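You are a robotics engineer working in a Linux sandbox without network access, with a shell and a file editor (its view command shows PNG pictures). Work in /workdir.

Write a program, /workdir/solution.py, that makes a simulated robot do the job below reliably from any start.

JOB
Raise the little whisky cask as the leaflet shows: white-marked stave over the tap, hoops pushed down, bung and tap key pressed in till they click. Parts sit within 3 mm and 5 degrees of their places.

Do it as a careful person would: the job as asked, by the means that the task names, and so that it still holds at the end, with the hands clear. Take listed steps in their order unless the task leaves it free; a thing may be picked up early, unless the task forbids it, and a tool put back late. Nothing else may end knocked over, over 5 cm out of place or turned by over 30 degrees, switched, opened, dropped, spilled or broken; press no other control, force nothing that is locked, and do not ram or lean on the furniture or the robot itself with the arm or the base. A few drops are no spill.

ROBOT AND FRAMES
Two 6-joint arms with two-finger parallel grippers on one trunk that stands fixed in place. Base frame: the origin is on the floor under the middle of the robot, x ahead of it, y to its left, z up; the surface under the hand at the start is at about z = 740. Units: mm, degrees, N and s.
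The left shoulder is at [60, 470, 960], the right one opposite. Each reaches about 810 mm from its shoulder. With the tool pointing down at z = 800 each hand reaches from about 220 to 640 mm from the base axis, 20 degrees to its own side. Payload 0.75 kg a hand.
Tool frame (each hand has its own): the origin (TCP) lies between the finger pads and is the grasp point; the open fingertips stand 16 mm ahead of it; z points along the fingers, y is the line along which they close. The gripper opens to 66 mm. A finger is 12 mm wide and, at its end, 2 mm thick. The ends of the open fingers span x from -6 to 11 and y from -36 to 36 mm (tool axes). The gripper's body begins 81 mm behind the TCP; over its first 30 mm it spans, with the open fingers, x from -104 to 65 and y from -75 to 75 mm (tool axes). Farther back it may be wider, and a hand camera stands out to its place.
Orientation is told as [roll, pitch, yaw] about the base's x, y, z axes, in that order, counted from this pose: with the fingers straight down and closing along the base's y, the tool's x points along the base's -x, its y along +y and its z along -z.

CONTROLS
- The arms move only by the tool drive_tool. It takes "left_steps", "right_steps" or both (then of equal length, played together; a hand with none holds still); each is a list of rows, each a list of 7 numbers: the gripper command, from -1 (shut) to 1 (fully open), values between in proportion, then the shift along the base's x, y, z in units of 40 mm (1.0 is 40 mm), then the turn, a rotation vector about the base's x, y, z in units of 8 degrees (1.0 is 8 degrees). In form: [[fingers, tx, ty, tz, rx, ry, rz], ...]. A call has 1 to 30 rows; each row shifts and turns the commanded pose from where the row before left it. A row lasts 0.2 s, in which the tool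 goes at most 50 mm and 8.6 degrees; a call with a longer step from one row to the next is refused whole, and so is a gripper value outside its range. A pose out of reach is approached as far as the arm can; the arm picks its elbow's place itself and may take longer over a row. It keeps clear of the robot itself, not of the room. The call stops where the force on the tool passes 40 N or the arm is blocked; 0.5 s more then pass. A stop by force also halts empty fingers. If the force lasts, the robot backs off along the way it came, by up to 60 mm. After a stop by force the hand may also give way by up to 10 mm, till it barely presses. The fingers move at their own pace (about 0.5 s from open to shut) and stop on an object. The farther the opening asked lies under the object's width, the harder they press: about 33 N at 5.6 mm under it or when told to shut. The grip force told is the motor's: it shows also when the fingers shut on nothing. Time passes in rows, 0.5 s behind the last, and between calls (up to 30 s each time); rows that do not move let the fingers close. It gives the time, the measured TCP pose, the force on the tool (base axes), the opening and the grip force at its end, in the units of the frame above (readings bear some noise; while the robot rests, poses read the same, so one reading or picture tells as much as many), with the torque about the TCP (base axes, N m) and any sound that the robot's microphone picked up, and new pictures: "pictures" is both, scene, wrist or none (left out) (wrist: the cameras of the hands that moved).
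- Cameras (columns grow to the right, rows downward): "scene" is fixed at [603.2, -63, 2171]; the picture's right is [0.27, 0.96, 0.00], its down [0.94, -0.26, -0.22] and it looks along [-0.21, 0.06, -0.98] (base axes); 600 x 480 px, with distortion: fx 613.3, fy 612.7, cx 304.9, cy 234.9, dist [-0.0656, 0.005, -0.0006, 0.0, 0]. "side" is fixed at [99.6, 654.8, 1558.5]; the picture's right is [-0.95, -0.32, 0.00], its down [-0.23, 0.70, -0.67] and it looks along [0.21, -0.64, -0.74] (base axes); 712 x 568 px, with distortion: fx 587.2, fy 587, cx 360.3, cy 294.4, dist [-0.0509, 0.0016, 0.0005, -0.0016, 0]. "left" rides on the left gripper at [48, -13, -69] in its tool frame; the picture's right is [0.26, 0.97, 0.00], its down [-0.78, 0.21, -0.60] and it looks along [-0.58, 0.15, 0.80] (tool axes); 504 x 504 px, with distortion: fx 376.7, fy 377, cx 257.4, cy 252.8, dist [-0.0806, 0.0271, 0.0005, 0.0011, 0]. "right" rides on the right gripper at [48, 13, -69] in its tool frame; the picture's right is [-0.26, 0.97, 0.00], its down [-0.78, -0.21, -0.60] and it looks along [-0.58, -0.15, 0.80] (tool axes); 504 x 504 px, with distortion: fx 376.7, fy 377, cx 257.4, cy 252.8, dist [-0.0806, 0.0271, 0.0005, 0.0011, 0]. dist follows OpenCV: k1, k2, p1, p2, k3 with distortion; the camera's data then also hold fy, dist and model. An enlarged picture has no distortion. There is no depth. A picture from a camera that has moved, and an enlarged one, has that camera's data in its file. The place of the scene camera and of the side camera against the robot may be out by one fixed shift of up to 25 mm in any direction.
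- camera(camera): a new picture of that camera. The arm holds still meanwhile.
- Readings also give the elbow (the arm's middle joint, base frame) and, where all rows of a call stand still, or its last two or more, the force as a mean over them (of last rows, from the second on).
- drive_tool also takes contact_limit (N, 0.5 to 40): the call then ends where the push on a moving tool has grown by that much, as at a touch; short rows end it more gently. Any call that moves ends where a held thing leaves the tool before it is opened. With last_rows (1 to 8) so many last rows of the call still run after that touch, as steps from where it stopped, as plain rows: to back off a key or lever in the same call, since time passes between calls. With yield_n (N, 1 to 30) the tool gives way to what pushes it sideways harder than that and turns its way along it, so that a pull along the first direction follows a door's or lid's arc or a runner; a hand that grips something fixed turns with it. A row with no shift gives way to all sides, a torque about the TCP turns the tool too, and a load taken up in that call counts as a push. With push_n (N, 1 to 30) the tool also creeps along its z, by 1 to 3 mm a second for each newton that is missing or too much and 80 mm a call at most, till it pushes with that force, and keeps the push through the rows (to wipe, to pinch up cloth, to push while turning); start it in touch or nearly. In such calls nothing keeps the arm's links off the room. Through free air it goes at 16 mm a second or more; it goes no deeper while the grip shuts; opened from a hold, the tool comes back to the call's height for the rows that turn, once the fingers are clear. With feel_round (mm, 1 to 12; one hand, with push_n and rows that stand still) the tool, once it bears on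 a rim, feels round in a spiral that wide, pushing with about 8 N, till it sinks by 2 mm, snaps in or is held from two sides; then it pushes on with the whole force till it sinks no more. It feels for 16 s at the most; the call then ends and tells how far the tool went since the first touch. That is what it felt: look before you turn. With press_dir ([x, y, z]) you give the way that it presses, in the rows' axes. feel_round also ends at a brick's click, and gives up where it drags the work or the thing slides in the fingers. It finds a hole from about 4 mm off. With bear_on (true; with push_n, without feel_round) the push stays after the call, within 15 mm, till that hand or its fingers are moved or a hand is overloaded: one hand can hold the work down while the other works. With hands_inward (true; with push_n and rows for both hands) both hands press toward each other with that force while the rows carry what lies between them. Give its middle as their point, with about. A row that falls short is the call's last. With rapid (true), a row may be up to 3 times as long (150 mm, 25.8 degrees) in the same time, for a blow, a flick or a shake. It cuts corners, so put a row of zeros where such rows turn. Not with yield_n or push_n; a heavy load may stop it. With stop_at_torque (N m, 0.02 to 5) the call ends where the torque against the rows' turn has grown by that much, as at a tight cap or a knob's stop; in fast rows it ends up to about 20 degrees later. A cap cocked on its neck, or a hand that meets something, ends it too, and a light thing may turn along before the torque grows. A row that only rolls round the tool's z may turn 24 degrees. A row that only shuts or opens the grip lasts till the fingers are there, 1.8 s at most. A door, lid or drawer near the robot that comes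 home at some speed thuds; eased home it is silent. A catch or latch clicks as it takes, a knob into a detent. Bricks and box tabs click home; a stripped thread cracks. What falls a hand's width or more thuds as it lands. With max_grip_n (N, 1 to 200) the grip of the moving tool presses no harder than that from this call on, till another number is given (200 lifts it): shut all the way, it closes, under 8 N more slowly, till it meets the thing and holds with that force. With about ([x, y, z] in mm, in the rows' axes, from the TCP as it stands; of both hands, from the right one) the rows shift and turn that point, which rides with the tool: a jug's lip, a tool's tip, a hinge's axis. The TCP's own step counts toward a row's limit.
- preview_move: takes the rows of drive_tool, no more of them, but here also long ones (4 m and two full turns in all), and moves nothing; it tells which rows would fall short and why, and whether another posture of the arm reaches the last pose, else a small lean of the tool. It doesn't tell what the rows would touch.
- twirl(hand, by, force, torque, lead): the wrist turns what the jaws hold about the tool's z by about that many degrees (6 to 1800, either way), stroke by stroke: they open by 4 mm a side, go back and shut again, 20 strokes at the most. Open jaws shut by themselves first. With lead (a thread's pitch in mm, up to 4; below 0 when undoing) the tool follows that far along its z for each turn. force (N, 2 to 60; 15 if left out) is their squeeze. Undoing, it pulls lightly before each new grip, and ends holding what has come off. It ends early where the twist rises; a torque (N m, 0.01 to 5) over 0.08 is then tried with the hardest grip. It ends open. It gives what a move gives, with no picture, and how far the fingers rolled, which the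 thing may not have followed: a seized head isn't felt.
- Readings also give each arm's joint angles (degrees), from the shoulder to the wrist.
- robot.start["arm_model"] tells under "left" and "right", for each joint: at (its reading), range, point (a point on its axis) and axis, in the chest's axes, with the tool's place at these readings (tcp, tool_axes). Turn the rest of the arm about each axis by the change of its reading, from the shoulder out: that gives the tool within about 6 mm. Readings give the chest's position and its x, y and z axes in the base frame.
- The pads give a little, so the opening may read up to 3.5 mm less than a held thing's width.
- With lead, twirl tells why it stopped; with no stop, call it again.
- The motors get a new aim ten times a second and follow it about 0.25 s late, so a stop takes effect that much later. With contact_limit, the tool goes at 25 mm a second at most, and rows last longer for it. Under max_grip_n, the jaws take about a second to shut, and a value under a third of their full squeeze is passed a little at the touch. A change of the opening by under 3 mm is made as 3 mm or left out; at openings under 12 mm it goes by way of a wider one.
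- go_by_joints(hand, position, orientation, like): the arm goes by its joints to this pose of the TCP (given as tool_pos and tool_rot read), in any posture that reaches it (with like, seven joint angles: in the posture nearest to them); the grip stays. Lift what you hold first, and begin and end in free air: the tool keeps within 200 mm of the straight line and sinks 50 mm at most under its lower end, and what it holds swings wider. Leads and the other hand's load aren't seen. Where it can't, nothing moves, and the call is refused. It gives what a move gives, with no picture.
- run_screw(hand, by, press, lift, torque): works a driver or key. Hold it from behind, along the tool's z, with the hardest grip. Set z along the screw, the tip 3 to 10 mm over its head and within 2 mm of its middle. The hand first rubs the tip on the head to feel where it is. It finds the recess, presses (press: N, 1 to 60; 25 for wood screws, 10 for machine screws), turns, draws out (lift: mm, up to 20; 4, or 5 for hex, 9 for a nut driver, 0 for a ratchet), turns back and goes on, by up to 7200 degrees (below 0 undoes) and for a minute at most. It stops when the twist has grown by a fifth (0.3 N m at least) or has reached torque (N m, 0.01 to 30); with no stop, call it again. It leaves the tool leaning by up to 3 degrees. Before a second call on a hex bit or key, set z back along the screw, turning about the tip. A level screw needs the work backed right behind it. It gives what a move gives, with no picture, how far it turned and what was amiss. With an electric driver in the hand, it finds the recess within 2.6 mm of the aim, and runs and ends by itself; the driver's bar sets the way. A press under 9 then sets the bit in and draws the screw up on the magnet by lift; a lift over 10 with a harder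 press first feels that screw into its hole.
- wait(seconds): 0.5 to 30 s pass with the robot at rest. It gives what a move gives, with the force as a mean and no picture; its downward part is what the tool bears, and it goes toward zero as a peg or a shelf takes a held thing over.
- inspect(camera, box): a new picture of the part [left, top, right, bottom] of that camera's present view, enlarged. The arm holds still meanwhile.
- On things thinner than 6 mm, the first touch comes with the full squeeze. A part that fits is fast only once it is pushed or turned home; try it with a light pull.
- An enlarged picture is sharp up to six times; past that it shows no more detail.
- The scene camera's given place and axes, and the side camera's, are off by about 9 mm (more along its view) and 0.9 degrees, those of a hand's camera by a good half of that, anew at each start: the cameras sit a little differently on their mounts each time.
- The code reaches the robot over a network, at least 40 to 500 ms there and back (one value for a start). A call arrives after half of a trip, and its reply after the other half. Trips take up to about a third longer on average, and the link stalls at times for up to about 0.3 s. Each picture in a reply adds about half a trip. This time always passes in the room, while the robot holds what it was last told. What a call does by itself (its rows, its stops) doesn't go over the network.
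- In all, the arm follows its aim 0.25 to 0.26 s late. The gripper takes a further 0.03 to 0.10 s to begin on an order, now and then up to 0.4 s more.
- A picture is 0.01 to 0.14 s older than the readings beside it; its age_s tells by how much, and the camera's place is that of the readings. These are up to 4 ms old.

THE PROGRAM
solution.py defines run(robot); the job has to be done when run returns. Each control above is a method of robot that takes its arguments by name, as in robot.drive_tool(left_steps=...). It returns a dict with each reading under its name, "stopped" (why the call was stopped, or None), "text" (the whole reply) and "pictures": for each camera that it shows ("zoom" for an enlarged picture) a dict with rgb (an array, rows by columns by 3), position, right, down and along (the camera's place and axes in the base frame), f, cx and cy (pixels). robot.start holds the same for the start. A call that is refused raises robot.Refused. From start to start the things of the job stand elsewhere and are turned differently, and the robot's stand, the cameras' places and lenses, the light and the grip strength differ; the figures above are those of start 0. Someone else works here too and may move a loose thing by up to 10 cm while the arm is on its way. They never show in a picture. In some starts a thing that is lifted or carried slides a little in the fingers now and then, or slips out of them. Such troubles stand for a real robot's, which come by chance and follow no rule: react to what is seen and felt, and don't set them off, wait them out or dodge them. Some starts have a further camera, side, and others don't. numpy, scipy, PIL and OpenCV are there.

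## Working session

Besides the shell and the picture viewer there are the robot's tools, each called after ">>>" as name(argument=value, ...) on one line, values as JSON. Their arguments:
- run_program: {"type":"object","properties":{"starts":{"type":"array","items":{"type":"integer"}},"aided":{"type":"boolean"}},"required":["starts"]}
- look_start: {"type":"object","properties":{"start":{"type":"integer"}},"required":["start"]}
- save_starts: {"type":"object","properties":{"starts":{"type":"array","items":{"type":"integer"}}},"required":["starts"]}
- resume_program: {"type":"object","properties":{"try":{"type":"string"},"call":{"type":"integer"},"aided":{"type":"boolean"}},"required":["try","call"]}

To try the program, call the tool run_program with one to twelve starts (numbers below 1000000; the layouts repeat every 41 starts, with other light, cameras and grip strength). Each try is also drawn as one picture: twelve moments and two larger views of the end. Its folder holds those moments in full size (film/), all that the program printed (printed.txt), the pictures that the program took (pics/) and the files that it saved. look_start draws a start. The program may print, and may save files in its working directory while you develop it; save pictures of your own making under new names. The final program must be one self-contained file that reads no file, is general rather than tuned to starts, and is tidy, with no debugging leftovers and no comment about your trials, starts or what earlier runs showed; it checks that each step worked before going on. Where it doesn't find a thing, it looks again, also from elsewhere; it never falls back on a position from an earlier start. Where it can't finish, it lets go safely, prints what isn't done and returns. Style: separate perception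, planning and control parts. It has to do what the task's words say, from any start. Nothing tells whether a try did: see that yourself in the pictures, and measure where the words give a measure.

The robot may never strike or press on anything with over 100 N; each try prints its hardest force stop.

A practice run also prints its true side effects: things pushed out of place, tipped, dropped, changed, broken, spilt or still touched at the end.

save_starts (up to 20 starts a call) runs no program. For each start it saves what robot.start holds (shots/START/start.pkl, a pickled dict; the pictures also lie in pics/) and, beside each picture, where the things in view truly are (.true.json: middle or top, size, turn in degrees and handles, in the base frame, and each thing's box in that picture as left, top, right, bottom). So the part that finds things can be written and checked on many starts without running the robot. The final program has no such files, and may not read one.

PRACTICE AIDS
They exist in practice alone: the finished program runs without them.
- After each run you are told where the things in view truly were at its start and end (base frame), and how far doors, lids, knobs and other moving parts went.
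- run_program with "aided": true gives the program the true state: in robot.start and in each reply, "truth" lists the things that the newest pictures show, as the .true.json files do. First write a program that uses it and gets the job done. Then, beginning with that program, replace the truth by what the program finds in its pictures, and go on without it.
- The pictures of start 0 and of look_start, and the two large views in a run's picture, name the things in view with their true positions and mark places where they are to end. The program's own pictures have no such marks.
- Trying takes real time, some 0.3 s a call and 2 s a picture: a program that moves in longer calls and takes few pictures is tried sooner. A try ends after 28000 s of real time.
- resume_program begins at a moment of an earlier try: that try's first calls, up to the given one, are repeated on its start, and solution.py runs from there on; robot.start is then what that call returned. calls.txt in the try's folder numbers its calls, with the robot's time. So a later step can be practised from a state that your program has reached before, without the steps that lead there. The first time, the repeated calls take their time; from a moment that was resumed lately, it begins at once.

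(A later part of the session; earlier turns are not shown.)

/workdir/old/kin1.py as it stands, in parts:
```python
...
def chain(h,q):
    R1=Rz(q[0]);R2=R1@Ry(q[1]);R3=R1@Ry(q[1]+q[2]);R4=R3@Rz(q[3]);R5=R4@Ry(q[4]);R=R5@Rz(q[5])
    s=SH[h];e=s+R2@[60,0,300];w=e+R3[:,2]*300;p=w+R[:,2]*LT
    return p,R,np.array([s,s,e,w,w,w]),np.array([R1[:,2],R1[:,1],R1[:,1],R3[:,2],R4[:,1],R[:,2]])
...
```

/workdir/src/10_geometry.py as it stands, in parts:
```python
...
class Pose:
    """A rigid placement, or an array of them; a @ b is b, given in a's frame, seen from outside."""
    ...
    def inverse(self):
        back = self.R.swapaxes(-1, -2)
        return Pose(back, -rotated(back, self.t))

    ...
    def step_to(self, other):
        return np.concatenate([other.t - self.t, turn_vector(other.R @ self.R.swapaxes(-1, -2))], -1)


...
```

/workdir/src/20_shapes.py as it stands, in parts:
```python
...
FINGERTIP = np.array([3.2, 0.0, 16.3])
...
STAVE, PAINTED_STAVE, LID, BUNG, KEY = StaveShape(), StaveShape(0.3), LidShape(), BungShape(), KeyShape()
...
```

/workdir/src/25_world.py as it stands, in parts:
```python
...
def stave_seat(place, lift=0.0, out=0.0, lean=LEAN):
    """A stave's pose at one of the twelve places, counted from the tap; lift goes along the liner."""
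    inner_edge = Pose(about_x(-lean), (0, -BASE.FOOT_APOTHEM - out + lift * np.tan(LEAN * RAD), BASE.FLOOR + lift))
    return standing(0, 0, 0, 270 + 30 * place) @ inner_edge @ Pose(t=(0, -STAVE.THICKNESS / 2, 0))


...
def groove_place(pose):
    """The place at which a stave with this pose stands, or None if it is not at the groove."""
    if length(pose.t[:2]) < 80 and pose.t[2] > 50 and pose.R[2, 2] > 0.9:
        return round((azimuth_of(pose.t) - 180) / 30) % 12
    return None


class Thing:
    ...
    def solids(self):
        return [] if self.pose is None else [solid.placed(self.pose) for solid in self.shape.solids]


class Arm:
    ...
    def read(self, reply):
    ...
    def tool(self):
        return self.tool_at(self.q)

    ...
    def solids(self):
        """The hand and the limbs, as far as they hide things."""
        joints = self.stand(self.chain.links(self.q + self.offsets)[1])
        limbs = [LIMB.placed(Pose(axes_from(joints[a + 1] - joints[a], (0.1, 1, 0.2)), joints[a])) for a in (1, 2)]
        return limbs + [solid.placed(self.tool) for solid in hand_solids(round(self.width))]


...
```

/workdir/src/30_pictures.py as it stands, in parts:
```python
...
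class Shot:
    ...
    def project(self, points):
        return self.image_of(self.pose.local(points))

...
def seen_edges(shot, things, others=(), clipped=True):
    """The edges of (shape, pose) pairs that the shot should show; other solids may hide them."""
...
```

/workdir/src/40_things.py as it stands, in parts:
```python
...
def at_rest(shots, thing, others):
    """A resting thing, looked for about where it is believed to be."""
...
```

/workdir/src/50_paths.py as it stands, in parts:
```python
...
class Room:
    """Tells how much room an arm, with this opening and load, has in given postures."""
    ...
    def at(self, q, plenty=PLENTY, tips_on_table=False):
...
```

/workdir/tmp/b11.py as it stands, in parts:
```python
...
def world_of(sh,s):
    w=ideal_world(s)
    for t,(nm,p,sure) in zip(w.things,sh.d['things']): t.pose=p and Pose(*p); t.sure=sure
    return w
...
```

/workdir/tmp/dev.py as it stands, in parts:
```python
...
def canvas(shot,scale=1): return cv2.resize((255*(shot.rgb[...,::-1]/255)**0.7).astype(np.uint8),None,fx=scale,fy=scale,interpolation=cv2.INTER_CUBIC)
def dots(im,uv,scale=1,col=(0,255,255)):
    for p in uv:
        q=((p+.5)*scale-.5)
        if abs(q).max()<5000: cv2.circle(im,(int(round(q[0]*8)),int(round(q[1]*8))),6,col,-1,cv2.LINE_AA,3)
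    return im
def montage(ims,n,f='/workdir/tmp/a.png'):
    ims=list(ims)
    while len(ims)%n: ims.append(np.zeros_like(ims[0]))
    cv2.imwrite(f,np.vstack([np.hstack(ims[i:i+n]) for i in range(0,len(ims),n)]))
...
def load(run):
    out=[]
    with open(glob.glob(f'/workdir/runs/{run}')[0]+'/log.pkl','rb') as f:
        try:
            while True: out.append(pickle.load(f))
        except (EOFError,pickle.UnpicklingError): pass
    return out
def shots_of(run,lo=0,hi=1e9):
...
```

```bash
cd /workdir && cat tmp/dev.py | head -80; cat tmp/b11.py | head -40; cat src/40_things.py | sed -n 1,150p
```

```text
import os,glob,pickle,json,time,sys
os.environ['OMP_NUM_THREADS']='1'; os.environ['OPENBLAS_NUM_THREADS']='1'
for f in sorted(glob.glob('/workdir/src/[0-9]*.py')): exec(compile(open(f).read(),f,'exec'))
np.set_printoptions(precision=2,suppress=True,linewidth=200)
def start_of(s): return pickle.load(open(f'/workdir/shots/{s%41}/start.pkl','rb'))
def canvas(shot,scale=1): return cv2.resize((255*(shot.rgb[...,::-1]/255)**0.7).astype(np.uint8),None,fx=scale,fy=scale,interpolation=cv2.INTER_CUBIC)
def dots(im,uv,scale=1,col=(0,255,255)):
    for p in uv:
        q=((p+.5)*scale-.5)
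        if abs(q).max()<5000: cv2.circle(im,(int(round(q[0]*8)),int(round(q[1]*8))),6,col,-1,cv2.LINE_AA,3)
    return im
def montage(ims,n,f='/workdir/tmp/a.png'):
    ims=list(ims)
    while len(ims)%n: ims.append(np.zeros_like(ims[0]))
    cv2.imwrite(f,np.vstack([np.hstack(ims[i:i+n]) for i in range(0,len(ims),n)]))
MARKED=pickle.load(open('/workdir/tmp/marked.pkl','rb'))
LAYOUTS={}
for _s,_m in sorted(MARKED.items()): LAYOUTS.setdefault(tuple(_m),_s)
def ideal_world(s):
    w=World(start_of(s))
    for a in w.arms: a.stand=standing(*(MARKED[s%41]-(11,135.9)),TABLE).inverse(); a.mount=a.chain.tool(a.q).inverse()@Shot(start_of(s)['pictures'][a.hand]).pose
    return w
def load(run):
    out=[]
    with open(glob.glob(f'/workdir/runs/{run}')[0]+'/log.pkl','rb') as f:
        try:
            while True: out.append(pickle.load(f))
        except (EOFError,pickle.UnpicklingError): pass
    return out
def shots_of(run,lo=0,hi=1e9):
    res=[]
    for kind,n,d in load(run):
        if kind=='shot' and lo<=n<=hi:
            if 'jpg' in d:
                sh=Shot(dict(d['pic'],rgb=cv2.imdecode(d['jpg'],1)[...,::-1])); sh.pose=Pose(*d['pose']); cover_fingers(sh,Pose(*d['tool']),d['width']); sh.blockers=[Solid(c,p.astype(float)) for c,p in d['blockers']]
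            else: sh=Shot(d['pic']); sh.pose=Pose(*d['pose']); sh.free=np.unpackbits(d['free'])[:504*504].reshape(504,504)
            sh.d=d; sh.n=n; res.append(sh)
    return res
def topview(shots,z=5,box=(-230,280,-400,400),res=1.0):
    xs=np.arange(box[1],box[0],-res); ys=np.arange(box[3],box[2],-res); P=grid(xs,ys,[z]); best=np.zeros(len(P)); out=np.zeros((len(P),3),np.uint8)
    for sh in shots:
        ok=sh.shows(P); sol=FIXTURE_SOLIDS+[STAVE.solids[0].placed(Pose(*p)) for n,p,_ in sh.d['things'] if n=='stave' and p]
        ok[ok]=unhidden(P[ok],sh.pose.t,[s for s in sol]); d=P-sh.pose.t; w=ok*(-d[:,2])/np.linalg.norm(d,axis=1)**3; take=w>best
        uv=np.round(sh.project(P[take])).astype(int); out[take]=canvas(sh)[uv[:,1],uv[:,0]]; best[take]=w[take]
    return out.reshape(len(xs),len(ys),3)
def zooms_of(run):
    res=collections.defaultdict(list)
    for kind,n,d in load(run):
        if kind=='zoom': sh=Shot(d['pic']); sh.pose=Pose(*d['pose']); sh.d=d; res[d['name']].append(sh)
    return res
def small(im,k): return cv2.resize(im,(k,k),interpolation=cv2.INTER_AREA)
def pfit(shots,model,p0,reaches=(14,10,7,5,4,3,3),sd=3,slack=.4,show=True):
    """model(p,eye)->visible edges (bench frame); each view may shift a bit"""
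    p=np.r_[p0,np.zeros(3*len(shots))].astype(float); n=len(p0); prior=np.r_[np.broadcast_to(1/np.array(sd,float),n),np.full(3*len(shots),3/slack)]; q0=p.copy()
    for reach in reaches:
        rows=[];rhs=[]
        for i,sh in enumerate(shots):
            def f(p): e,_=model(p[:n],sh); e=e.copy(); e[:,:3]+=p[n+3*i:n+3*i+3]; return e
            e=f(p); vis=model(p[:n],sh)[1]&sh.shows(e[:,:3]); px,nr=sh.edge_normals(e); off,found=sh.find_edges(px,nr,reach,1.0); ok=vis&found
            J=np.stack([((sh.project(f(p+.01*d)[:,:3])-px)*nr).sum(1)*100 if k<n or 0<=k-n-3*i<3 else np.zeros(len(e)) for k,d in enumerate(np.eye(len(p)))],1)
            rows.append(J[ok]); rhs.append(off[ok])
        J=np.vstack(rows); b=np.concatenate(rhs); d=np.zeros(len(p))
        for sc in (reach,reach/2,reach/3,reach/4):
            w=1/(1+((b-J@d)/sc)**2)**2; d=np.linalg.solve(J.T@(J*w[:,None])+np.diag(prior**2),J.T@(w*b)-prior**2*(p-q0))
        p+=d
    ims=[]
    for i,sh in enumerate(shots):
        e,vis=model(p[:n],sh); ims.append(dots(canvas(sh),sh.project(e[vis,:3]+p[n+3*i:n+3*i+3])))
    if show: print(p[:n].round(2),'support',(np.abs(b-J@d)<1.5).mean().round(2),'shifts',np.linalg.norm(p[n:].reshape(-1,3),axis=1).round(1))
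    return p[:n],ims
def lathe_model(rings,solids,x,y,sh,sides=()):
    eye=sh.pose.t-(x,y,0); e=np.vstack([circle(r,z,48) for r,z in rings]+[flanks(r,a,b,eye,6) for r,a,b in sides]); vis=unhidden(e[:,:3],eye,solids); e[:,:2]+=(x,y); return e,vis
exec(open('/workdir/tmp/dev.py').read())
def world_of(sh,s):
    w=ideal_world(s)
    for t,(nm,p,sure) in zip(w.things,sh.d['things']): t.pose=p and Pose(*p); t.sure=sure
    return w
if __name__=='__main__':
  for s in map(int,sys.argv[1:]):
    L=[l.split() for l in open(f'/workdir/runs/017_start{s}/log.txt') if 'at_rest small hoop 2' in l]; ns=[int(l[0]) for l in L][:6]
    S=shots_of(f'017_start{s}',ns[0]-6,ns[-1]); off=np.r_[MARKED[s]-(11,135.9),740]
    for n,l in zip(ns,L):
        shots=[x for x in S if x.n<=n][-2:]; w=world_of(shots[-1],s); t=w.hoops[2]; t.pose=t.home; t0=time.time()
        f=on_the_cask(shots,t,w.solids([t])); tr=[x for x in shots[-1].d['truth'] if 'small' in x['name']]
        print(s,n,'old',l[7],'new %.2f'%f.support,f.count,f.pose.t.round(1),'tilt %.0f'%angle_between(f.pose.R[:,2],EZ),tr and ((tr[0]['centre']-off-f.pose(7*EZ)).round(1),tr[0]['tilt']),'%.1fs'%(time.time()-t0))


# ======================================================================================
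# Perception: where the loose things are
# ======================================================================================

class Sighting:
    """A pose read from pictures; support is the share that was found of the count of edges expected there."""

    def __init__(self, pose, support=0.0, count=0, contrast=1.0):
        self.pose, self.support, self.count, self.contrast = pose, support, count, contrast
        self.quality = support - min(0.6 * (1 - contrast), 0.2)
        self.merit = (self.quality - 0.25) * np.sqrt(count)
        self.good = self.quality > 0.5 and self.merit > 1.8
        self.plain = self.good and support > 0.62


def shifts(*directions):
    return np.array([np.r_[direction, 0, 0, 0] for direction in directions], float)


def swing(axis, pivot=(0, 0, 0)):
    """A turn about an axis through a pivot, as a motion about the origin."""
    return np.r_[np.cross(pivot, axis) * RAD, axis][None]


def match(shots, shape, guess, others, motions, spread, trials=()):
    """Fit a shape near a guess.  Motions are in its own frame; trials are mixes of them to start from."""
    motions = np.c_[motions[:, :3] @ guess.R.T, motions[:, 3:] @ guess.R.T]
    step = np.zeros(len(motions))
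    if len(trials):
        trials, scores = np.pad(trials, ((0, 0), (0, len(motions) - trials.shape[1]))), np.zeros(len(trials))
        for shot in shots:
            edges = seen_edges(shot, [(shape, guess)], others, clipped=False)
            own = moved_edges(guess.inverse(), edges[::1 + len(edges) // 90])
            scores += edge_scores(shot, own, guess.moved(trials @ motions), 2.0)[0]
        step = trials[np.argmax(scores - 0.01 * np.abs(scores).max() * np.linalg.norm(trials / spread, axis=1))]
    for reaches in ((5, 4), (3, 2)):
        pose = guess.moved(step @ motions)
        views = [(shot, moved_edges(guess @ pose.inverse(), seen_edges(shot, [(shape, pose)], others))) for shot in shots]
        fit = fit_edges(views, guess.t, spread, reaches, motions, step)
        step = fit.step
    return Sighting(guess.moved(step @ motions), fit.support, fit.count)


def best_of(sightings):
    return max(sightings, key=lambda sighting: sighting.merit, default=Sighting(None))


def share_on(shot, points, mask):
    """For many groups of points: the share that is in view, and the share of those that falls on the mask."""
    shown = shot.shows(points)
    columns, rows = np.moveaxis(np.clip(shot.project(points), 0, shot.size - 1).astype(int), -1, 0)
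    return shown.mean(1), (shown * mask[rows, columns]).sum(1) / np.maximum(shown.sum(1), 1)


def likely_spots(shot, shape, rest, others):
    """The spots on the table at which something of about this size covers the cloth."""
    skin = rest(shape.skin)
    level, radius = skin[:, 2].mean(), np.linalg.norm(skin[:, :2], axis=1).max()
    is_ring = shape.is_round(rest) and radius > 40
    core, slack = (circle(radius, level, 10), 7) if is_ring else (circle(3, level, 3), 1)
    spots = table_grid(3 if radius > 40 else 2)
    spots = spots[np.linalg.norm(spots - shot.pose.t, axis=1) < 560]
    shown, filled = share_on(shot, spots[:, None] + core[:, :3], cv2.dilate(shot.off_cloth, np.ones((slack, slack), np.uint8)))
    spots = spots[(shown > 0.45) & (filled > 0.8)]
    spots = spots[share_on(shot, spots[:, None] + circle(radius + 12, level, 12)[:, :3], shot.off_cloth * shot.over_table)[1] < 0.65]
    spots = spots[np.min([solid.gap(spots + 10 * EZ) for solid in others], axis=0) > 0]
    return spots if is_ring else spots[unhidden(spots + level * EZ, shot.pose.t, [*others, *shot.blockers], 3)]


@functools.cache
def aspect(shape, rest, yaw, elevation):
    """Some of the edges that a resting shape, turned by yaw, shows to an eye that lies toward +x."""
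    eye = (standing(0, 0, 0, yaw) @ rest).local(about_y(-elevation) @ (300 * EX))
    edges = shape.edges(eye)
    edges = edges[unhidden(edges[:, :3], eye, shape.solids)]
    return edges[::1 + len(edges) // 70]


def scan_table(shot, shape, others, count=3):
    """The poses in which a shape most likely lies on the table, going by one picture."""
    tried = []
    for rest in shape.rests:
        spots = likely_spots(shot, shape, rest, others)
        x, y, z = unit(shot.pose.t - spots).T
        azimuths, elevations = np.arctan2(y, x) / RAD, np.round(np.arcsin(z) / RAD, -1)
        yaws = range(0, 360, 360 if shape.is_round(rest) else 4 if shape is STAVE else 12)
        for yaw, elevation in itertools.product(yaws, set(elevations)):
            poses = Pose(about_z(azimuths + yaw), spots)[elevations == elevation] @ rest
            edges = aspect(shape, rest, yaw, elevation)
            scores, shown = edge_scores(shot, edges, poses, 2.0)
            tried.append((scores / np.maximum(shown, 0.7 * len(edges)), poses.R, poses.t))
    if not tried:
        return []
    scores, R, t = map(np.concatenate, zip(*tried))
    return [Pose(R[best], t[best]) for best in peaks(scores, np.c_[t, 12 * R[:, :, 2], 40 * R[:, 2]], 12, count) if scores[best] > 0.15]


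def find_leaflet(shots):
    """The pose of the leaflet's foot, from where the cloth ends; None if that is not clear."""
    half = LEAFLET_WIDTH / 2
    paper = line((5, -half, 0), (5, half, 0), 24)[:, :3]
    cloth = np.vstack([paper[1::2] - 10 * EX, grid([5], np.outer((-1, 1), half + np.array([8, 22, 36])).ravel(), [0])])
    area, votes = grid(np.arange(70, 410, 2), np.arange(-450, 450, 2), [0]), 0
    for shot in shots:
        shown = shot.shows(area) & unhidden(area, shot.pose.t, shot.blockers)
        bare = shot.sample(shot.oddness, shot.project(area).reshape(-1, 450, 2)) < 0.025
        votes = votes + shown.reshape(-1, 450) * np.where(bare, -2, 1)
    x, y, yaw = grid(np.arange(161, 315, 3), span(180, 8), span(20, 1.25)).T
    poses = Pose(about_z(yaw), np.c_[x, y, 0 * x])
    on_paper, on_cloth = (np.sign(votes)[tuple(((poses(points)[..., :2] - (70, -450)) // 2).astype(int).T)].mean(0)
                          for points in (paper, cloth))
    scores = on_paper - on_cloth
    return poses[scores.argmax()] if scores.max() > 1.3 else None


def contrast(shots, shape, pose, others):
    """Near 1 if the shape's silhouette differs from the cloth and the cloth shows round it."""
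    inside, around = [], []
    clouds = [pose(solid.corners) for solid in shape.solids]
    for shot in shots:
        pixels = np.argwhere(shot.silhouette(clouds, 5) & (shot.free > 0) & shot.over_table)
        pixels = pixels[::1 + len(pixels) // 2000]
        if len(pixels):
            clear = tuple(pixels[unhidden(shot.on_level(pixels[:, ::-1], 1), shot.pose.t, [*others, *shot.blockers], 1)].T)
            inside += shot.off_cloth[clear][shot.silhouette(clouds)[clear]].tolist()
            around += shot.off_cloth[clear][~shot.silhouette(clouds, 2)[clear]].tolist()
    return np.mean(inside) - np.mean(around) if inside and around else 0.0


def on_the_table(shots, shape, guess, others, doubt):
    """A thing on the table, looked for within doubt (mm) of a guess."""
    x, y, up = guess.R
    middle = shape.skin.mean(0)
    motions = np.vstack([shifts(x, y), swing(up, middle), shifts(up), swing(x, middle), swing(y, middle)])
    is_round, step = shape.is_round(guess), max(0.7, doubt / 9)
    trials = grid(span(doubt, step), span(doubt, step), [0] if is_round else span(12, 3))
    found = match([shot.by_hue if shape is KEY else shot for shot in shots], shape, guess, others, motions,
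                  (doubt, doubt, 0.01 if is_round else 8, 0.4, 0.2, 0.2), trials)
    return Sighting(found.pose, found.support, found.count, contrast(shots, shape, found.pose, others))


def askew(height, tilt, count):
    """Poses about the z axis that hang down by this tilt, to all sides."""
    return [Pose(turn(tilt * np.cross(EZ, low)), height * EZ + tilt / 7 * low) for low in map(heading, np.arange(count) * 360 / count)]


def propped_up(shots, shape, guess, others):
    """A ring or a disc that has fallen onto something, about where the first shot shows the guess."""
```

```bash
cd /workdir && sed -n 150,240p src/40_things.py; grep -n "class Stave" -A42 src/20_shapes.py; cat > tmp/e1.py <<'E'
exec(open('/workdir/tmp/b11.py').read().split("if __name__")[0])
sh=shots_of('026_start54',364,364)[0]; w=world_of(sh,54)
t=w.staves[5]; t.home=stave_seat(6); print(t.home.step_to(t.pose))
f=at_rest([sh],t,w.solids([t])); print(f.support,f.count,t.home.step_to(f.pose))
ims=[]
for p in (t.home,f.pose):
    e=seen_edges(sh,[(STAVE,p)],w.solids([t])); ims.append(dots(canvas(sh,4),sh.project(e[:,:3]),4)[50:1050,850:1850])
montage(ims,2)
E
timeout 200 python3 tmp/e1.py
```

```text
    """A ring or a disc that has fallen onto something, about where the first shot shows the guess."""
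    radius, middle = np.linalg.norm(shape.skin[:, :2], axis=1).max(), shape.skin.mean(0)
    rests = [standing(0, 0, RACK.TOP)] + [rest for tilt in (8, 15, 23) for rest in askew(radius * np.sin(tilt * RAD), tilt, 12)]
    motions, trials = np.vstack([shifts(EX, EY, EZ), swing(EX), swing(EY)]), grid(span(9, 1.5), span(9, 1.5))
    found = best_of(match(shots, shape, rest.shifted(shots[0].on_level(shots[0].project(guess([middle])), rest(middle)[2])[0] - rest(middle)),
                          others, motions, (6, 6, 3, 3, 3), trials) for rest in rests)
    return Sighting(found.pose, found.support, found.count, contrast(shots, shape, found.pose, others))


IN_GROOVE = np.vstack([shifts(EX), swing(EX), shifts(EZ, EY), swing(EZ), swing(EY)])


def stave_in_groove(shots, shape, place, others):
    """A stave at its place may lean on the liner as it should, stand upright, lean out, or sit on the rim."""
    spread, trials = (3, 0.6, 0.4, 0.6, 2, 0.15), grid(span(4, 1), span(1, 0.33))
    seated = match(shots, shape, stave_seat(place), others, IN_GROOVE, spread, grid(span(4, 1)))
    if seated.support > 0.72 and seated.good:
        return seated
    guesses = [stave_seat(place, 0, 0.5, lean) for lean in (2.5, 0, -3.5, -7)] + [stave_seat(place, BASE.RIM - BASE.FLOOR, 5, 7.5)]
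    other = best_of(match(shots, shape, guess, others, IN_GROOVE, spread, trials) for guess in guesses)
    return other if other.support > seated.support + 0.12 and other.merit > seated.merit else seated


def stave_in_slot(shots, shape, guess, others):
    return match(shots, shape, guess, others, IN_GROOVE, (0.7, 1.0, 0.3, 0.5, 1.5, 0.2), grid(span(1, 1), span(6, 0.33)))


def on_the_cask(shots, thing, others):
    """A thing at its home, or held up over it, perhaps askew."""
    shape, home = thing.shape, thing.home
    motions = np.vstack([shifts(EZ), swing(EX), swing(EY), swing(EZ), shifts(EX, EY)])
    spread = (4, 5, 5, 8 if shape is KEY else 0.01, 1.5, 1.5)

    def fit(guess, tilt):
        trials = grid(span(5, 1), span(tilt, 1.5), span(tilt, 1.5), span(15 if shape is KEY else 0, 3))
        return match(shots, shape, guess, others, motions, spread, trials)

    heights = np.arange(0, CASK_TOP + 5 - home.t[2] if shape in HOOPS else 17, 8)
    found = best_of(fit(home.shifted(height * EZ), 9 if shape in HOOPS or shape is LID else 0) for height in heights)
    if shape in HOOPS and found.support < 0.78:
        found = best_of([found] + [fit(guess, 6) for height in (9, 19) for guess in askew(home.t[2] + height, 12, 8)])
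    if shape in HOOPS and found.support < 0.68:
        caught = [askew(CASK_TOP + over - shape.radius * np.sin(tilt * RAD), tilt, 12) for tilt in (12, 22, 31) for over in (0, 9)]
        found = best_of([found] + [fit(guess, 6) for guess in sum(caught, [])])
    found = best_of([found, fit(found.pose, 1.5)])
    found.pose = max(alike(shape, found.pose), key=lambda pose: pose.R[:, 0] @ thing.pose.R[:, 0])
    too_deep = found.pose.t[2] < home.t[2] - (7 if shape in HOOPS else 3.2)
    return Sighting(found.pose) if too_deep else found


def at_rest(shots, thing, others):
    """A resting thing, looked for about where it is believed to be."""
    if thing.on_table:
        return on_the_table(shots, thing.shape, thing.pose, others, 6)
    if thing.shape is not STAVE:
        return on_the_cask(shots, thing, others)
    place = groove_place(thing.pose)
    if place is None:
        return stave_in_slot(shots, thing.looks, thing.pose, others)
    return stave_in_groove(shots, thing.looks, place, others)


def whiteness(shots, stave):
    """How pale a stave's top is; wood has far less blue than red."""
    top = stave.pose([(x, 0, STAVE.LENGTH) for x in (-6, 0, 6)])
    hues = [shot.sample(shot.hue, shot.project(top)).mean(0) for shot in shots
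            if shot.shows(top).all() and unhidden(top, shot.pose.t, shot.blockers).all()]
    return np.median([hue[2] / hue[0] for hue in hues] or [0])


def in_the_fingers(shots, arm, others):
    """A held thing may have slid along the pads and swung between them; a hoop also droops."""
    x, y, z = arm.grip.R.T
    pad, shape = arm.grip(PAD), arm.held.looks
    lever = np.linalg.norm(shape.skin - pad, axis=1).max()
    droops = shape in HOOPS
    motions = np.vstack([swing(y, pad), shifts(x, z), swing(x, pad), swing(z, pad), shifts(y)])
    spread = (6, 3, 3, 5 if droops else 0.7, 3 if droops else 1.5, 0.6)
    swings = span(15, min(3, 100 / lever))
    if droops:
        trials = grid(span(3, 1.5), [0], [0], span(10, 1)), grid(swings, [0], span(3, 1.5), span(10, 1), span(4, 1))
    else:
        trials = grid(swings), grid(swings, span(6, 1.2), span(6, 1.2))
    swung, slid = (match(shots, shape, arm.held.pose, others, motions, spread, some) for some in trials)
    return slid if slid.support > swung.support + 0.04 else swung
133:class StaveShape(Shape):
134-    """The origin is in the middle of the foot; z runs to the narrow top, the rounded side faces -y."""
135-    LENGTH, THICKNESS, CHEST = 140.0, 9.0, (0, -4.5, 96)
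136-
137-    def __init__(self, paint=0.0):
138-        def section(outer, inner, z):
139-            return np.array([[-inner, 4.5, z], [inner, 4.5, z], [outer, -2.4, z], [outer / 2, -4.0, z],
140-                             [0, -4.5, z], [-outer / 2, -4.0, z], [-outer, -2.4, z]])
141-        top, foot = section(13.75, 11.6, self.LENGTH), section(16.6, 14.9, 0.0)
142-        sides = [line(top[k], foot[k], 12) for k in (0, 1, 2, 6)]
143-        self.fixed_edges = np.vstack([outline(top + paint * np.sign(top), 3.5), outline(foot, 5), *sides])
144-        self.solids = [Solid(np.vstack([top, foot]))]
145-        self.skin = np.vstack([top, foot, *[side[:, :3] for side in sides]])
146-        self.marks = np.outer((0, self.LENGTH), EZ)
147-        self.rests = [self.tipped(angle, self.THICKNESS / 2) for angle in (-90, 90)]
148-
149-
150-class RackShape(Shape):
151-    """The board with two rows of six slots.  The origin is under the first slot."""
152-    TOP, SLOT_FLOOR = 21.7, 5.0
153-    SLOTS = [(64.0 * row, 37.0 * place) for place in range(6) for row in range(2)]
154-
155-    def __init__(self):
156-        top = box_corners(-27.9, 92.0, -17.4, 202.7, self.TOP)
157-        foot = top * (1, 1, 0)
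158-        slots = [outline(box_corners(x - 17.9, x + 17.9, y - 5.6, y + 5.6, self.TOP), 8) for x, y in self.SLOTS]
159-        self.fixed_edges = np.vstack([outline(top, 5), outline(foot, 12), *slots])
160-        self.solids = [Solid(np.vstack([top, foot]))]
161-
162-    def slot(self, index):
163-        return standing(*self.SLOTS[index], self.SLOT_FLOOR)
164-
165-
166-class HolderShape(Shape):
167-    """The block with a hole for the bung and one for the key."""
168-    TOP, BUNG_X, KEY_X = 17.2, -28.0, 28.0
169-
170-    def __init__(self):
171-        top = box_corners(-51.8, 51.8, -20.9, 20.9, self.TOP)
172-        self.fixed_edges = np.vstack([outline(top, 6), circle(9.9, self.TOP, 10, self.BUNG_X), circle(5.8, self.TOP, 6, self.KEY_X)])
173-        self.solids = [Solid(np.vstack([top, top * (1, 1, 0)]))]
174-
175-
[ 0.05  0.79 -0.02  0.01 -0.1  -0.12]
0.65 20 [ 0.89  1.53 -0.2  -0.03  3.41  0.36]
```

View /workdir/tmp/a.png

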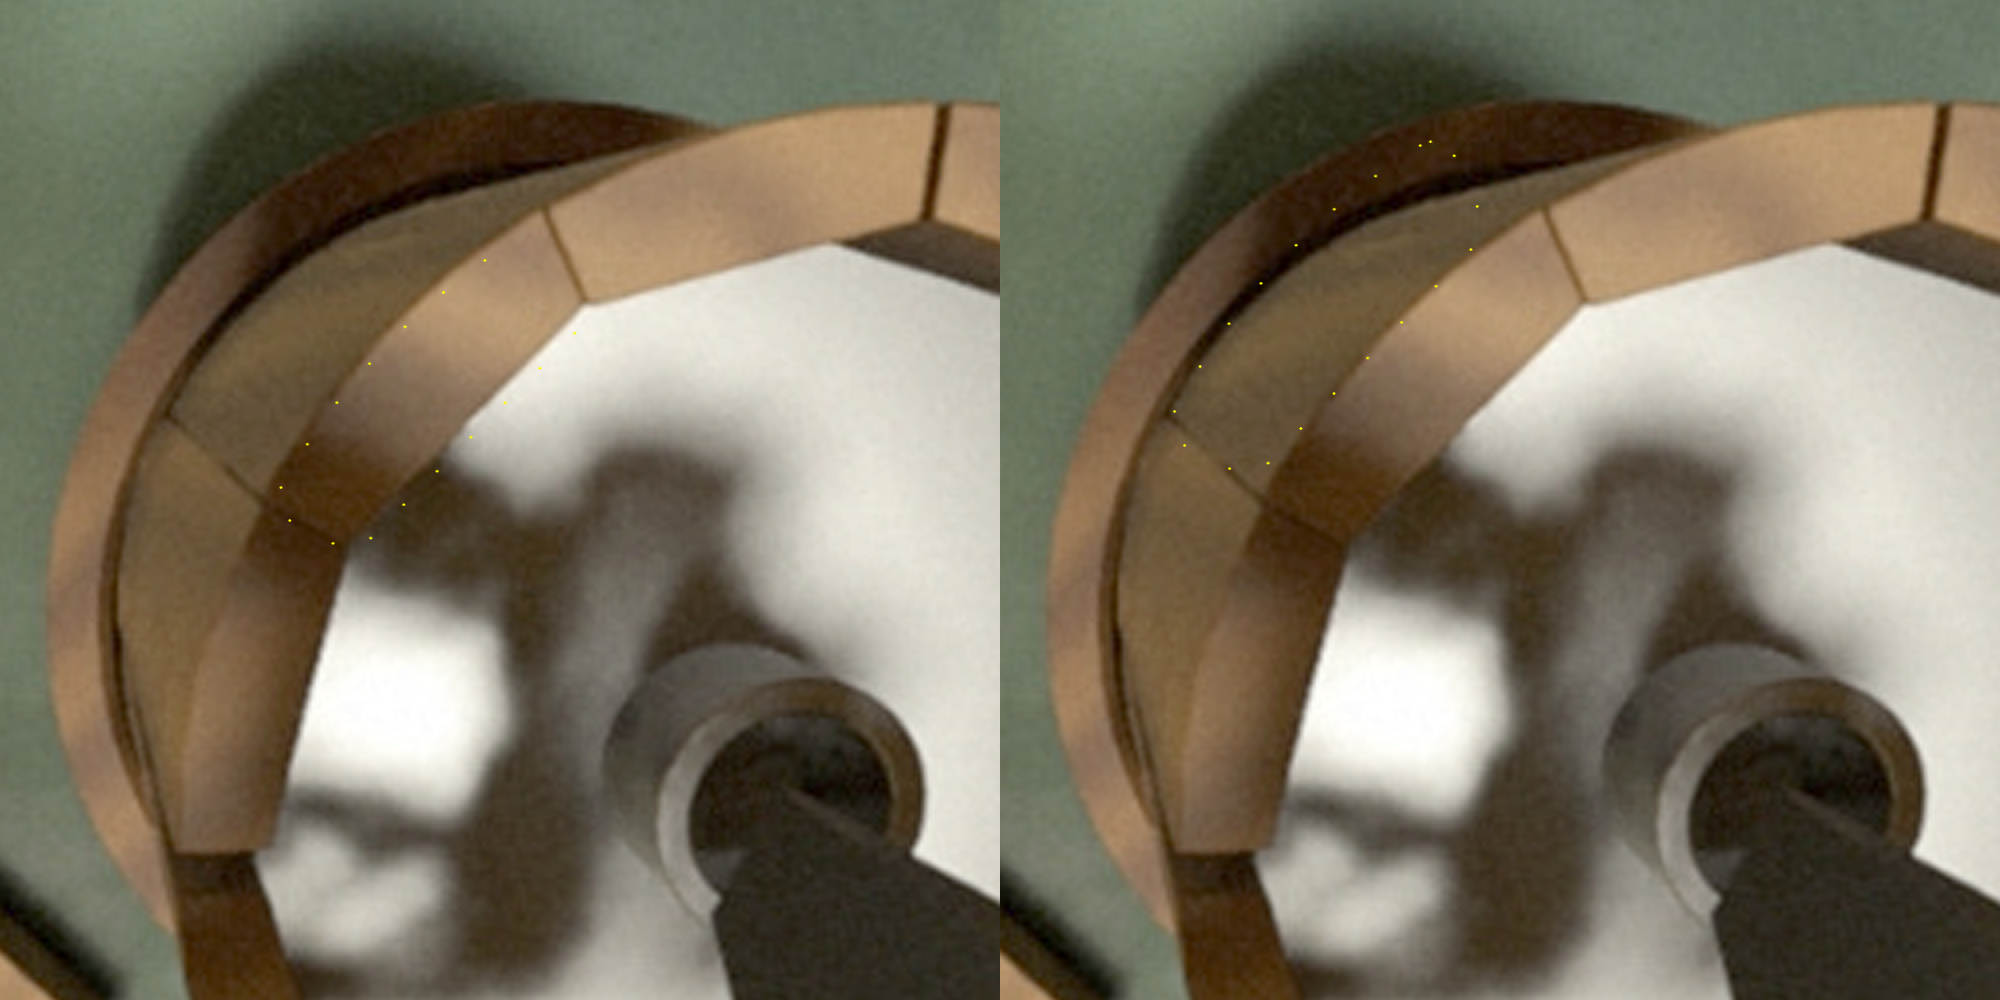

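```bash
cd /workdir && cat src/50_paths.py; sed -n 1,123p src/dev_trace.py | cut -c1-220 | head -60; sed -n '366,375p' runs/026_start54/calls.txt | cut -c1-200; grep -B4 PUSH_IN runs/02[3-6]_start*/log.txt | grep -A1 'home\[[^,]*,[^,]*,[^,]*, -\?[1-9]' | sed 's/runs.//; s/.log.txt//; s/, /,/g; s/ c 1.00//' | cut -c1-130 | grep -v '^--' | head -70
```

```text
# ======================================================================================
# Planning: clearance and free paths
# ======================================================================================

class Room:
    """Tells how much room an arm, with this opening and load, has in given postures."""
    PLENTY = 40.0

    def __init__(self, arm, solids, width, load=(), other=None):
        self.arm, self.width, self.load = arm, width, load
        self.solids, self.base = list(solids) + KEEP_OUT, arm.stand(arm.chain.shoulder) - 100 * EZ
        self.lows = np.array([solid.low for solid in self.solids])
        self.highs = np.array([solid.high for solid in self.solids])
        self.other = None
        if other is not None:
            centres, radii = other.balls(other.q, other.width)
            coarse = (radii > 0) | (np.arange(len(radii)) % 9 == 0)
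            self.other = centres[coarse], np.maximum(radii[coarse], 8) + (40 if other.held else 10)

    def at(self, q, plenty=PLENTY, tips_on_table=False):
        centres, radii = self.arm.balls(np.atleast_2d(q), self.width, self.load)
        count = len(centres)
        off_base = (np.linalg.norm(centres - self.base, axis=-1) - radii)[:, :-2 * BALLS_PER_LIMB].min(1) - ARM_BASE_RADIUS
        centres, radii = centres.reshape(-1, 3), np.tile(radii, count)
        low, high = (centres - (radii + plenty)[:, None]).T, (centres + (radii + plenty)[:, None]).T
        room = np.minimum(plenty, centres[:, 2] - radii + (np.where(radii > 0, -4, 3) if tips_on_table else 0))
        for index in np.flatnonzero(((self.lows < high.max(1)) & (self.highs > low.min(1))).all(1)):
            solid = self.solids[index]
            near = np.flatnonzero((low[2] < solid.high[2]) & (low[1] < solid.high[1]) & (high[1] > solid.low[1])
                                  & (low[0] < solid.high[0]) & (high[0] > solid.low[0]))
            room[near] = np.minimum(room[near], solid.gap(centres[near]) - radii[near])
        if self.other is not None:
            some = np.flatnonzero((radii > 0) | (np.arange(len(radii)) % 5 == 0))
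            room[some] = np.minimum(room[some], (cdist(centres[some], self.other[0]) - self.other[1]).min(1) - radii[some])
        return np.minimum(room.reshape(count, -1).min(1), off_base)


JOINT_LEVERS = np.array([8.0, 8.0, 6.0, 4.0, 4.0, 2.0])


def travel(a, b):
    """About how far (mm) the hand goes between two postures."""
    return np.linalg.norm((a - b) * JOINT_LEVERS, axis=-1)


def between(a, b, spacing):
    return a + (b - a) * np.linspace(0, 1, int(travel(a, b) / spacing) + 2)[:, None]


def stepping_stones(arm, ends, dice, count=700):
    """Postures to pass through: near a path's ends, round the cask, and anywhere between."""
    share = np.clip(dice.uniform(-0.6, 1.6, (count, 1)), 0, 1)
    mixed = ends[0] + share * (ends[1] - ends[0])
    tools = Pose(about_z(dice.uniform(-180, 180, count) * (dice.random(count) < 0.5)), np.zeros(3)) @ arm.tool_at(mixed)
    shifts = (dice.normal(0, 1, (count, 3)) + 0.7 * EZ) * dice.choice([25, 50, 100], (count, 1))
    drawn_in = np.clip(mixed + dice.normal(0, 15, (count, 6)) + (0, -30, 25, 0, 0, 0), JOINT_LOW + 4, JOINT_HIGH - 4)
    stones = np.vstack([arm.joints_for(tools.shifted(shifts), 3), drawn_in[:count // 5]])
    stones = stones[np.isfinite(stones[:, 0])]
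    return stones[np.argsort(travel(stones[:, None], ends).sum(1) * dice.uniform(1, 1.4, len(stones)))]


def find_path(room, start, goal):
    """Postures to go through by the joints, as far from everything as can be; None if there is no way."""
    ends = np.array([start, goal])
    at_ends, dice = room.at(ends), np.random.default_rng(0)

    def passable(q):
        needed = np.minimum(wanted, (at_ends - 2 + 0.1 * np.maximum(travel(q[:, None], ends) - 30, 0)).min(1))
        return room.at(q, wanted) >= needed

    def open_way(a, b):
        return all(passable(between(a, b, spacing)).all() for spacing in (70, max(wanted * 0.6, 6)))

    def straightened(path):
        kept = [0]
        while kept[-1] < len(path) - 1:
            ahead = range(len(path) - 1, kept[-1] + 1, -1)
            kept.append(next((k for k in ahead if open_way(path[kept[-1]], path[k])), kept[-1] + 1))
        return [path[k] for k in kept[1:]]

    for wanted in (24, 16, 10, 6):
        if open_way(start, goal):
            return [goal]
        trees = [[[start]], [[goal]]]
        stones = stepping_stones(room.arm, ends, dice)
        for stone in stones[passable(stones)]:
            reached = []
            for tree in trees:
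                branch = tree[travel(np.array([path[-1] for path in tree]), stone).argmin()]
                if open_way(branch[-1], stone):
                    tree.append(branch + [stone])
                    reached.append(branch)
            if len(reached) == 2:
                return straightened(reached[0] + [stone] + reached[1][::-1])
    return None


# ---------------- dev only ----------------
import faulthandler, pickle, time, traceback, os, sys, glob
LIMIT = 5400
class Trace:
    def __init__(s, robot):
        s.robot, s.start, s.Refused, s.n, s.t = robot, robot.start, robot.Refused, 0, robot.start['time_s']
        s.f = open('log.pkl', 'wb'); s.txt = open('log.txt', 'w'); s.t0 = time.time(); s.truth = robot.start.get('truth'); s.last = robot.start
    def dump(s, kind, d):
        pickle.dump((kind, s.n, d), s.f); s.f.flush()
    def note(s, *a):
        print(f'{s.n:4d} {s.t:6.1f}', *a, file=s.txt, flush=True)
    def __getattr__(s, name):
        def f(**k):
            if time.time() - s.t0 > LIMIT - 60: raise SystemExit('dev time limit')
            r = getattr(s.robot, name)(**k); s.n += 1; s.t = r.get('time_s', s.t); s.last = r
            if r.get('pictures'): s.truth = r.get('truth')
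            s.dump('call', dict(name=name, args=k, reply={a: b for a, b in r.items() if a not in ('pictures', 'truth', 'text')}))
            if r.get('stopped'): s.note('STOPPED', r['stopped'])
            extra = [l for l in r['text'].split('\n') if not l.startswith(('left_', 'right_', 'time_s', 'chest', 'left joints', 'right joints', 'truth')) and 'pics/' not in l and l.strip() not in ('', 'taken')]
            if extra: s.note('TEXT', ' | '.join(extra)[:300])
            if PRESSING: h = PRESSING[0]; s.note('   pressing', r[h + '_tool_pos'], 'F', r[h + '_ft_force'], 'w', r[h + '_gripper_width'])
            return r
        return f
TR = JOB = None; PRESSING = []
def note(*a):
    if TR: TR.note(*a)
def P_(p): return None if p is None else (p.R.copy(), p.t.copy())
def wrap_(cls, name, before=None, after=None):
    old = getattr(cls, name) if cls else globals()[name]
    @functools.wraps(old)
    def new(self, *a, **k):
        if before: before(self, *a, **k)
        r = old(self, *a, **k)
        if after: after(self, r, *a, **k)
        return r
    setattr(cls, name, new) if cls else globals().update({name: new})
def r1(v): return np.round(v, 1).tolist()
def nm(t): return t.name + (str(JOB.world.staves.index(t)) + '>' + str(t.home and groove_place(t.home)) if t.shape is STAVE else '')
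def sg(s): return f'sup {s.support:.2f} n {s.count} c {s.contrast:.2f}' + ('' if s.good else ' BAD')
def where(t, p):
    if p is None: return None
    if t.home is not None and p.t[2] > 45: return 'home' + str(r1(Pose().step_to(max(alike(t.shape, t.home), key=lambda h: h.R[:, 0] @ p.R[:, 0]).inverse() @ p)))
    return str(r1(p.t)) + f' yaw {azimuth_of(p.R[:, 0]):.0f} tilt {angle_between(p.R[:, 2], EZ):.0f}'
def truth_of(t, p):
    if not TR.truth or p is None or getattr(JOB, 'off', None) is None: return ''
    h = {STAVE: 70, LID: 17}.get(t.shape, 7); c = p(h * EZ)
    ts = [x for x in TR.truth if t.name in x['name']]
    if not ts: return ''
    x = min(ts, key=lambda x: length(x['centre'] - JOB.off - c))
    return f"TRUE-seen {r1(x['centre'] - JOB.off - c)} tilt {x['tilt']}"
def _shot(self, shot, *a, **k):
    shot.n = TR.n; shot.told = shot.pose; shot.pic = self.servo.reply['pictures'][self.arm.hand]
def _sight(self, ok, shot, *a, **k):
    arm = self.arm
    note('  look', arm.hand, ok, 'miss', r1(length(shot.told((0, 0, 200)) - shot.pose((0, 0, 200)))), 'doubt', r1(self.calibration.doubt(arm.q)[0]))
    jpg = cv2.imencode('.jpg', shot.rgb[..., ::-1], [cv2.IMWRITE_JPEG_QUALITY, 94, cv2.IMWRITE_JPEG_SAMPLING_FACTOR, cv2.IMWRITE_JPEG_SAMPLING_FACTOR_444])[1]
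    TR.dump('shot', dict(hand=arm.hand, pic=dict(shot.pic, rgb=None), jpg=jpg, pose=P_(shot.pose), told=P_(shot.told), tool=P_(arm.tool), q=arm.q, width=arm.width, ok=ok,
        blockers=[(b.corners.astype('f4'), b.planes.astype('f4')) for b in shot.blockers], grips=[P_(a.grip) for a in self.world.arms],
        things=[(t.name, P_(t.pose), t.sure) for t in self.world.things], held=[a.held and self.world.things.index(a.held) for a in self.world.arms], truth=TR.truth))
366 714.2 s drive_tool
367 717.1 s drive_tool
368 720.0 s drive_tool
369 722.9 s drive_tool
370 724.6 s drive_tool
371 725.8 s drive_tool
372 730.1 s drive_tool
373 730.2 s camera
374 731.5 s drive_tool
375 734.4 s drive_tool
023_start62- 411  839.6  at_rest stave7>10 1 sup 0.96 n 24 home[0.3,-0.5,-0.4,5.1,0.0,-0.1] TRUE-seen [0.3,0.2,-0.2] tilt 0
023_start62- 411  839.6  at_rest stave5>11 1 sup 1.00 n 20 home[-0.7,-0.0,-0.1,0.1,-0.0,-0.4] TRUE-seen [-0.3,0.5,-0.3] tilt 5
024_start48- 228  461.4  at_rest stave6>5 1 sup 0.93 n 43 home[-0.6,-0.6,-0.4,5.0,0.0,-0.9] 
024_start48- 228  461.4  at_rest stave8>6 1 sup 0.95 n 37 home[0.4,-0.5,0.0,-0.2,0.0,1.1] 
024_start58- 161  373.6  at_rest stave0>0 1 sup 0.77 n 31 home[0.6,-0.5,-0.4,5.0,0.0,-0.1] 
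024_start58- 161  373.6  at_rest stave8>1 1 sup 0.88 n 24 home[0.6,-0.0,0.1,0.1,0.0,1.3] 
026_start54- 364  705.5  at_rest stave5>6 1 sup 0.58 n 31 home[-2.9,-0.0,-0.7,7.6,-0.0,-0.0] 
026_start54- 364  705.5  at_rest stave8>7 1 sup 0.70 n 27 home[-0.1,-0.1,-0.0,0.0,-0.0,0.8] 
026_start54- 397  771.2  at_rest stave2>8 1 sup 0.72 n 18 home[-0.4,-0.6,-0.4,5.2,-0.0,-0.1] 
026_start54- 397  771.2  at_rest stave9>9 1 sup 0.89 n 37 home[-0.5,-0.3,-0.0,-0.2,-0.0,-0.6] 
```

```bash
cd /workdir && cat src/60_servo.py; cat > tmp/e2.py <<'E'
exec(open('/workdir/tmp/b11.py').read().split("if __name__")[0])
sh=shots_of('026_start54',364,364)[0]; w=world_of(sh,54); arm=w.arms[0]
calls={n:d for k,n,d in load('026_start54') if k=='call' and 363<=n<=373}
arm.read(calls[364]['reply']); arm.stand=Pose(*sh.d['tool'])@arm.chain.tool(arm.q).inverse()
st=[s for t in w.staves for s in t.solids()]
for n in range(367,373):
    arm.read(calls[n]['reply']); print(n,arm.tool(FINGERTIP),arm.tool.R[:,2],arm.tool.R[:,1],arm.width,Room(arm,st,arm.width).at(arm.q),[ (groove_place(t.pose),Room(arm,t.solids(),arm.width).at(arm.q)[0].round(1)) for t in w.staves if Room(arm,t.solids(),arm.width).at(arm.q)<8])
print(np.round(calls[372]['args']['left_steps'],2)[:6])
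E
timeout 200 python3 tmp/e2.py
```

```text
# ======================================================================================
# Control: moving the soft arms
# ======================================================================================

class Mishap(Exception):
    """A step did not go as planned."""


ROW_UNITS = np.array([40, 40, 40, 8, 8, 8.0])
ROW_TIME = 0.2
GIVE_PER_NM = np.array([0.15, 0.135, 0.113, 0.65, 0.45, 0.62])
FRICTION = np.array([0.15, 0.13, 0.34, 0.11, 0.15, 0.14])
FRICTION_PER_SAG = np.array([0.44, 0.59, 0.13, 0.23, 0.27, 0.44])
MM_PER_DEGREE = np.array([1, 1, 1, 4, 4, 4.0])


class Servo:
    """Drives one arm.  Its joints sag and stick, so the commanded posture (the aim) has to lead them."""

    def __init__(self, robot, world, arm):
        self.robot, self.world, self.arm = robot, world, arm
        self.aim, self.aim_known, self.fingers, self.reply = arm.q, False, 1.0, None

    def call(self, control, **arguments):
        try:
            self.reply = getattr(self.robot, control)(**arguments)
        except self.robot.Refused as refusal:
            raise Mishap(f"{control} was refused: {refusal}") from refusal
        for arm in self.world.arms if "left_tool_pos" in self.reply else ():
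            arm.read(self.reply)
        self.world.clicked |= any(word in str(self.reply.get("heard")) for word in ("click", "snap"))
        trouble = self.reply.get("stopped") or next((name for name in self.reply if "out of reach" in name), None)
        if trouble:
            self.aim, self.aim_known = self.arm.q, False
            if "left the tool" in trouble:
                self.arm.held = None
            raise Mishap(trouble)

    def sag(self, q):
        tool, points, axes = self.arm.chain.links(q)
        torque = 0
        for mass, centre, joints in ((0.8, points[..., 2, :], 2), (0.65, points[..., 3, :], 3), (0.8, tool((-5, 0, -116)), 6)):
            lever = (np.cross(centre[..., None, :] - points, -EZ) * axes).sum(-1) / 1000
            torque = torque + 9.81 * mass * lever * (np.arange(6) < joints)
        return GIVE_PER_NM * torque

    def friction(self, q):
        return FRICTION + FRICTION_PER_SAG * np.abs(self.sag(q))

    def aim_for(self, q, change=0.0):
        """The aim that lets the joints come to rest at q after moving by this change."""
        return q - self.sag(q) + self.friction(q) * np.clip(change / 0.06, -1, 1)

    def take_over(self):
        """Name the commanded pose outright, so that later rows count from a known one."""
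        aim = self.aim_for(self.arm.q)
        pose = self.arm.chain.tool(aim)
        with contextlib.suppress(Mishap):
            self.call("go_by_joints", hand=self.arm.hand, position=pose.t.tolist(), orientation=angles_of(pose).tolist(),
                      like=np.insert(aim * self.arm.chain.signs, 2, 0).tolist())
            self.aim, self.aim_known = aim, True

    def play(self, aims, free=True):
        """Send these aims as rows.  Where a free move ends tells how the commanded pose has crept."""
        arm, chain, fine, expected = self.arm, self.arm.chain, [self.aim], self.arm.q
        for aim in aims:
            step = chain.tool(fine[-1]).step_to(chain.tool(aim))
            parts = int(max(length(step[:3]) / 44, length(step[3:]) / 8.0)) + 1
            fine += list(np.linspace(fine[-1], aim, parts + 1)[1:])
            expected = expected + np.clip(0, aim - self.aim_for(expected, 1), aim - self.aim_for(expected, -1))
        poses = chain.tool(np.array(fine))
        rows = np.c_[np.full(len(fine) - 1, self.fingers), np.round(poses[:-1].step_to(poses[1:]) / ROW_UNITS, 6)]
        for first in range(0, len(rows), 30):
            self.call("drive_tool", **{arm.hand + "_steps": rows[first:first + 30].tolist()})
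            self.aim = fine[min(first + 30, len(rows))]
        if free:
            surprise = arm.q - expected
            self.aim = self.aim + 0.2 * surprise / max(1, length(chain.jacobian(arm.q) @ surprise * MM_PER_DEGREE) / 5)

    def go(self, postures, speed):
        """Through these postures at about this speed (mm/s), easing in and out of each."""
        if not np.isfinite(postures).all():
            raise Mishap("a pose is out of reach")
        if not self.aim_known:
            self.take_over()
        aims, here = [], self.arm.q
        for q in postures:
            poses = self.arm.chain.tool(np.linspace(here, q, 9))
            steps = poses[:-1].step_to(poses[1:]) * 8
            needed = max(np.linalg.norm(steps[:, :3], axis=1).max() / (speed * ROW_TIME),
                         np.linalg.norm(steps[:, 3:], axis=1).max() / min(7.5, speed / 12))
            pace = np.r_[0.25, 0.65, np.ones(int(needed - 0.8)), 0.65, 0.25] if needed > 1.8 else np.array([0.3, 0.7])
            aims += list(self.aim_for(here + np.outer(np.cumsum(pace) / pace.sum(), q - here), q - here))
            here = q
        self.play(aims + aims[-1:])

    def line(self, tool, speed):
        """In a straight line to a true tool pose."""
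        start = self.arm.tool
        step = start.step_to(tool)
        shares = np.linspace(0, 1, int(length(step[:3]) / 18 + length(step[3:]) / 12) + 2)[1:]
        self.go(self.arm.joints_for(start.moved(np.outer(shares, step)), -2), speed)

    def toward(self, tool, limit=np.inf):
        """The change of the joints that takes the tool toward a pose, by at most limit (mm)."""
        J = self.arm.jacobian() * MM_PER_DEGREE[:, None]
        miss = self.arm.tool.step_to(tool) * MM_PER_DEGREE
        return np.linalg.solve(J.T @ J + np.eye(6), J.T @ miss * min(1, limit / max(length(miss), 1e-6)))

    def settle(self, tool, tolerance, points=((0, 0, 0),), weights=(1, 1, 0.5), tries=5):
        """Correct what is left of a move, till these points of the tool's frame are near enough."""
        for _ in range(tries):
            if np.linalg.norm((tool(points) - self.arm.tool(points)) * weights, axis=1).max() < tolerance:
                break
            change = 0.9 * self.toward(tool, 6)
            self.play([self.aim_for(self.arm.q + change, change)] * 2)

    def press(self, force, point, depth):
        """Push a point of the tool's frame down by depth, with up to this force; a click ends the push."""
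        arm, start = self.arm, self.arm.tool
        share = sunk = gained = felt = 0.0
        with contextlib.suppress(Mishap):
            for _ in range(14):
                q = arm.joints_for(start.shifted(-sunk * EZ), -5)
                q = q if np.isfinite(q).all() else arm.q
                J = arm.jacobian(point)[:3]
                give = GIVE_PER_NM * (J.T @ force) / RAD / 1000
                share += min((depth - sunk - gained) / -(J @ give)[2], 0.4, 1 - felt)
                share = np.clip(share, 0.05, 1.9)
                aim = self.aim_for(q, 0.3 * give) + share * give
                self.play(np.linspace(self.aim, aim, 4)[1:], free=False)
                gained = start(point)[2] - arm.tool(point)[2] - sunk
                sunk, felt = sunk + gained, -self.reply[arm.hand + "_ft_force"][2] / force[2]
                if self.world.clicked or sunk > depth - 0.8 or ((felt > 0.93 or share > 1.8) and gained < 0.5):
                    break
            self.play(np.linspace(self.aim, self.aim_for(arm.q), 4)[1:], free=False)

    def set_fingers(self, command, rows):
        """Work the fingers, with the joints' springs at ease."""
        if self.fingers != command:
            self.fingers = command
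            self.play([self.aim_for(self.arm.q)] * rows, free=False)

    def open_to(self, width):
        self.set_fingers(min(width / 33 - 1, 1.0), 2)

    def shut(self):
        self.set_fingers(-1.0, 3)

Traceback (most recent call last):
  File "/workdir/tmp/e2.py", line 4, in <module>
    arm.read(calls[364]['reply']); arm.stand=Pose(*sh.d['tool'])@arm.chain.tool(arm.q).inverse()
    ~~~~~~~~^^^^^^^^^^^^^^^^^^^^^
  File "/workdir/src/25_world.py", line 110, in read
    told = self.chain.joints_of(reply[self.hand + "_joint angles"])
                                ~~~~~^^^^^^^^^^^^^^^^^^^^^^^^^^^^^
KeyError: 'left_joint angles'
```

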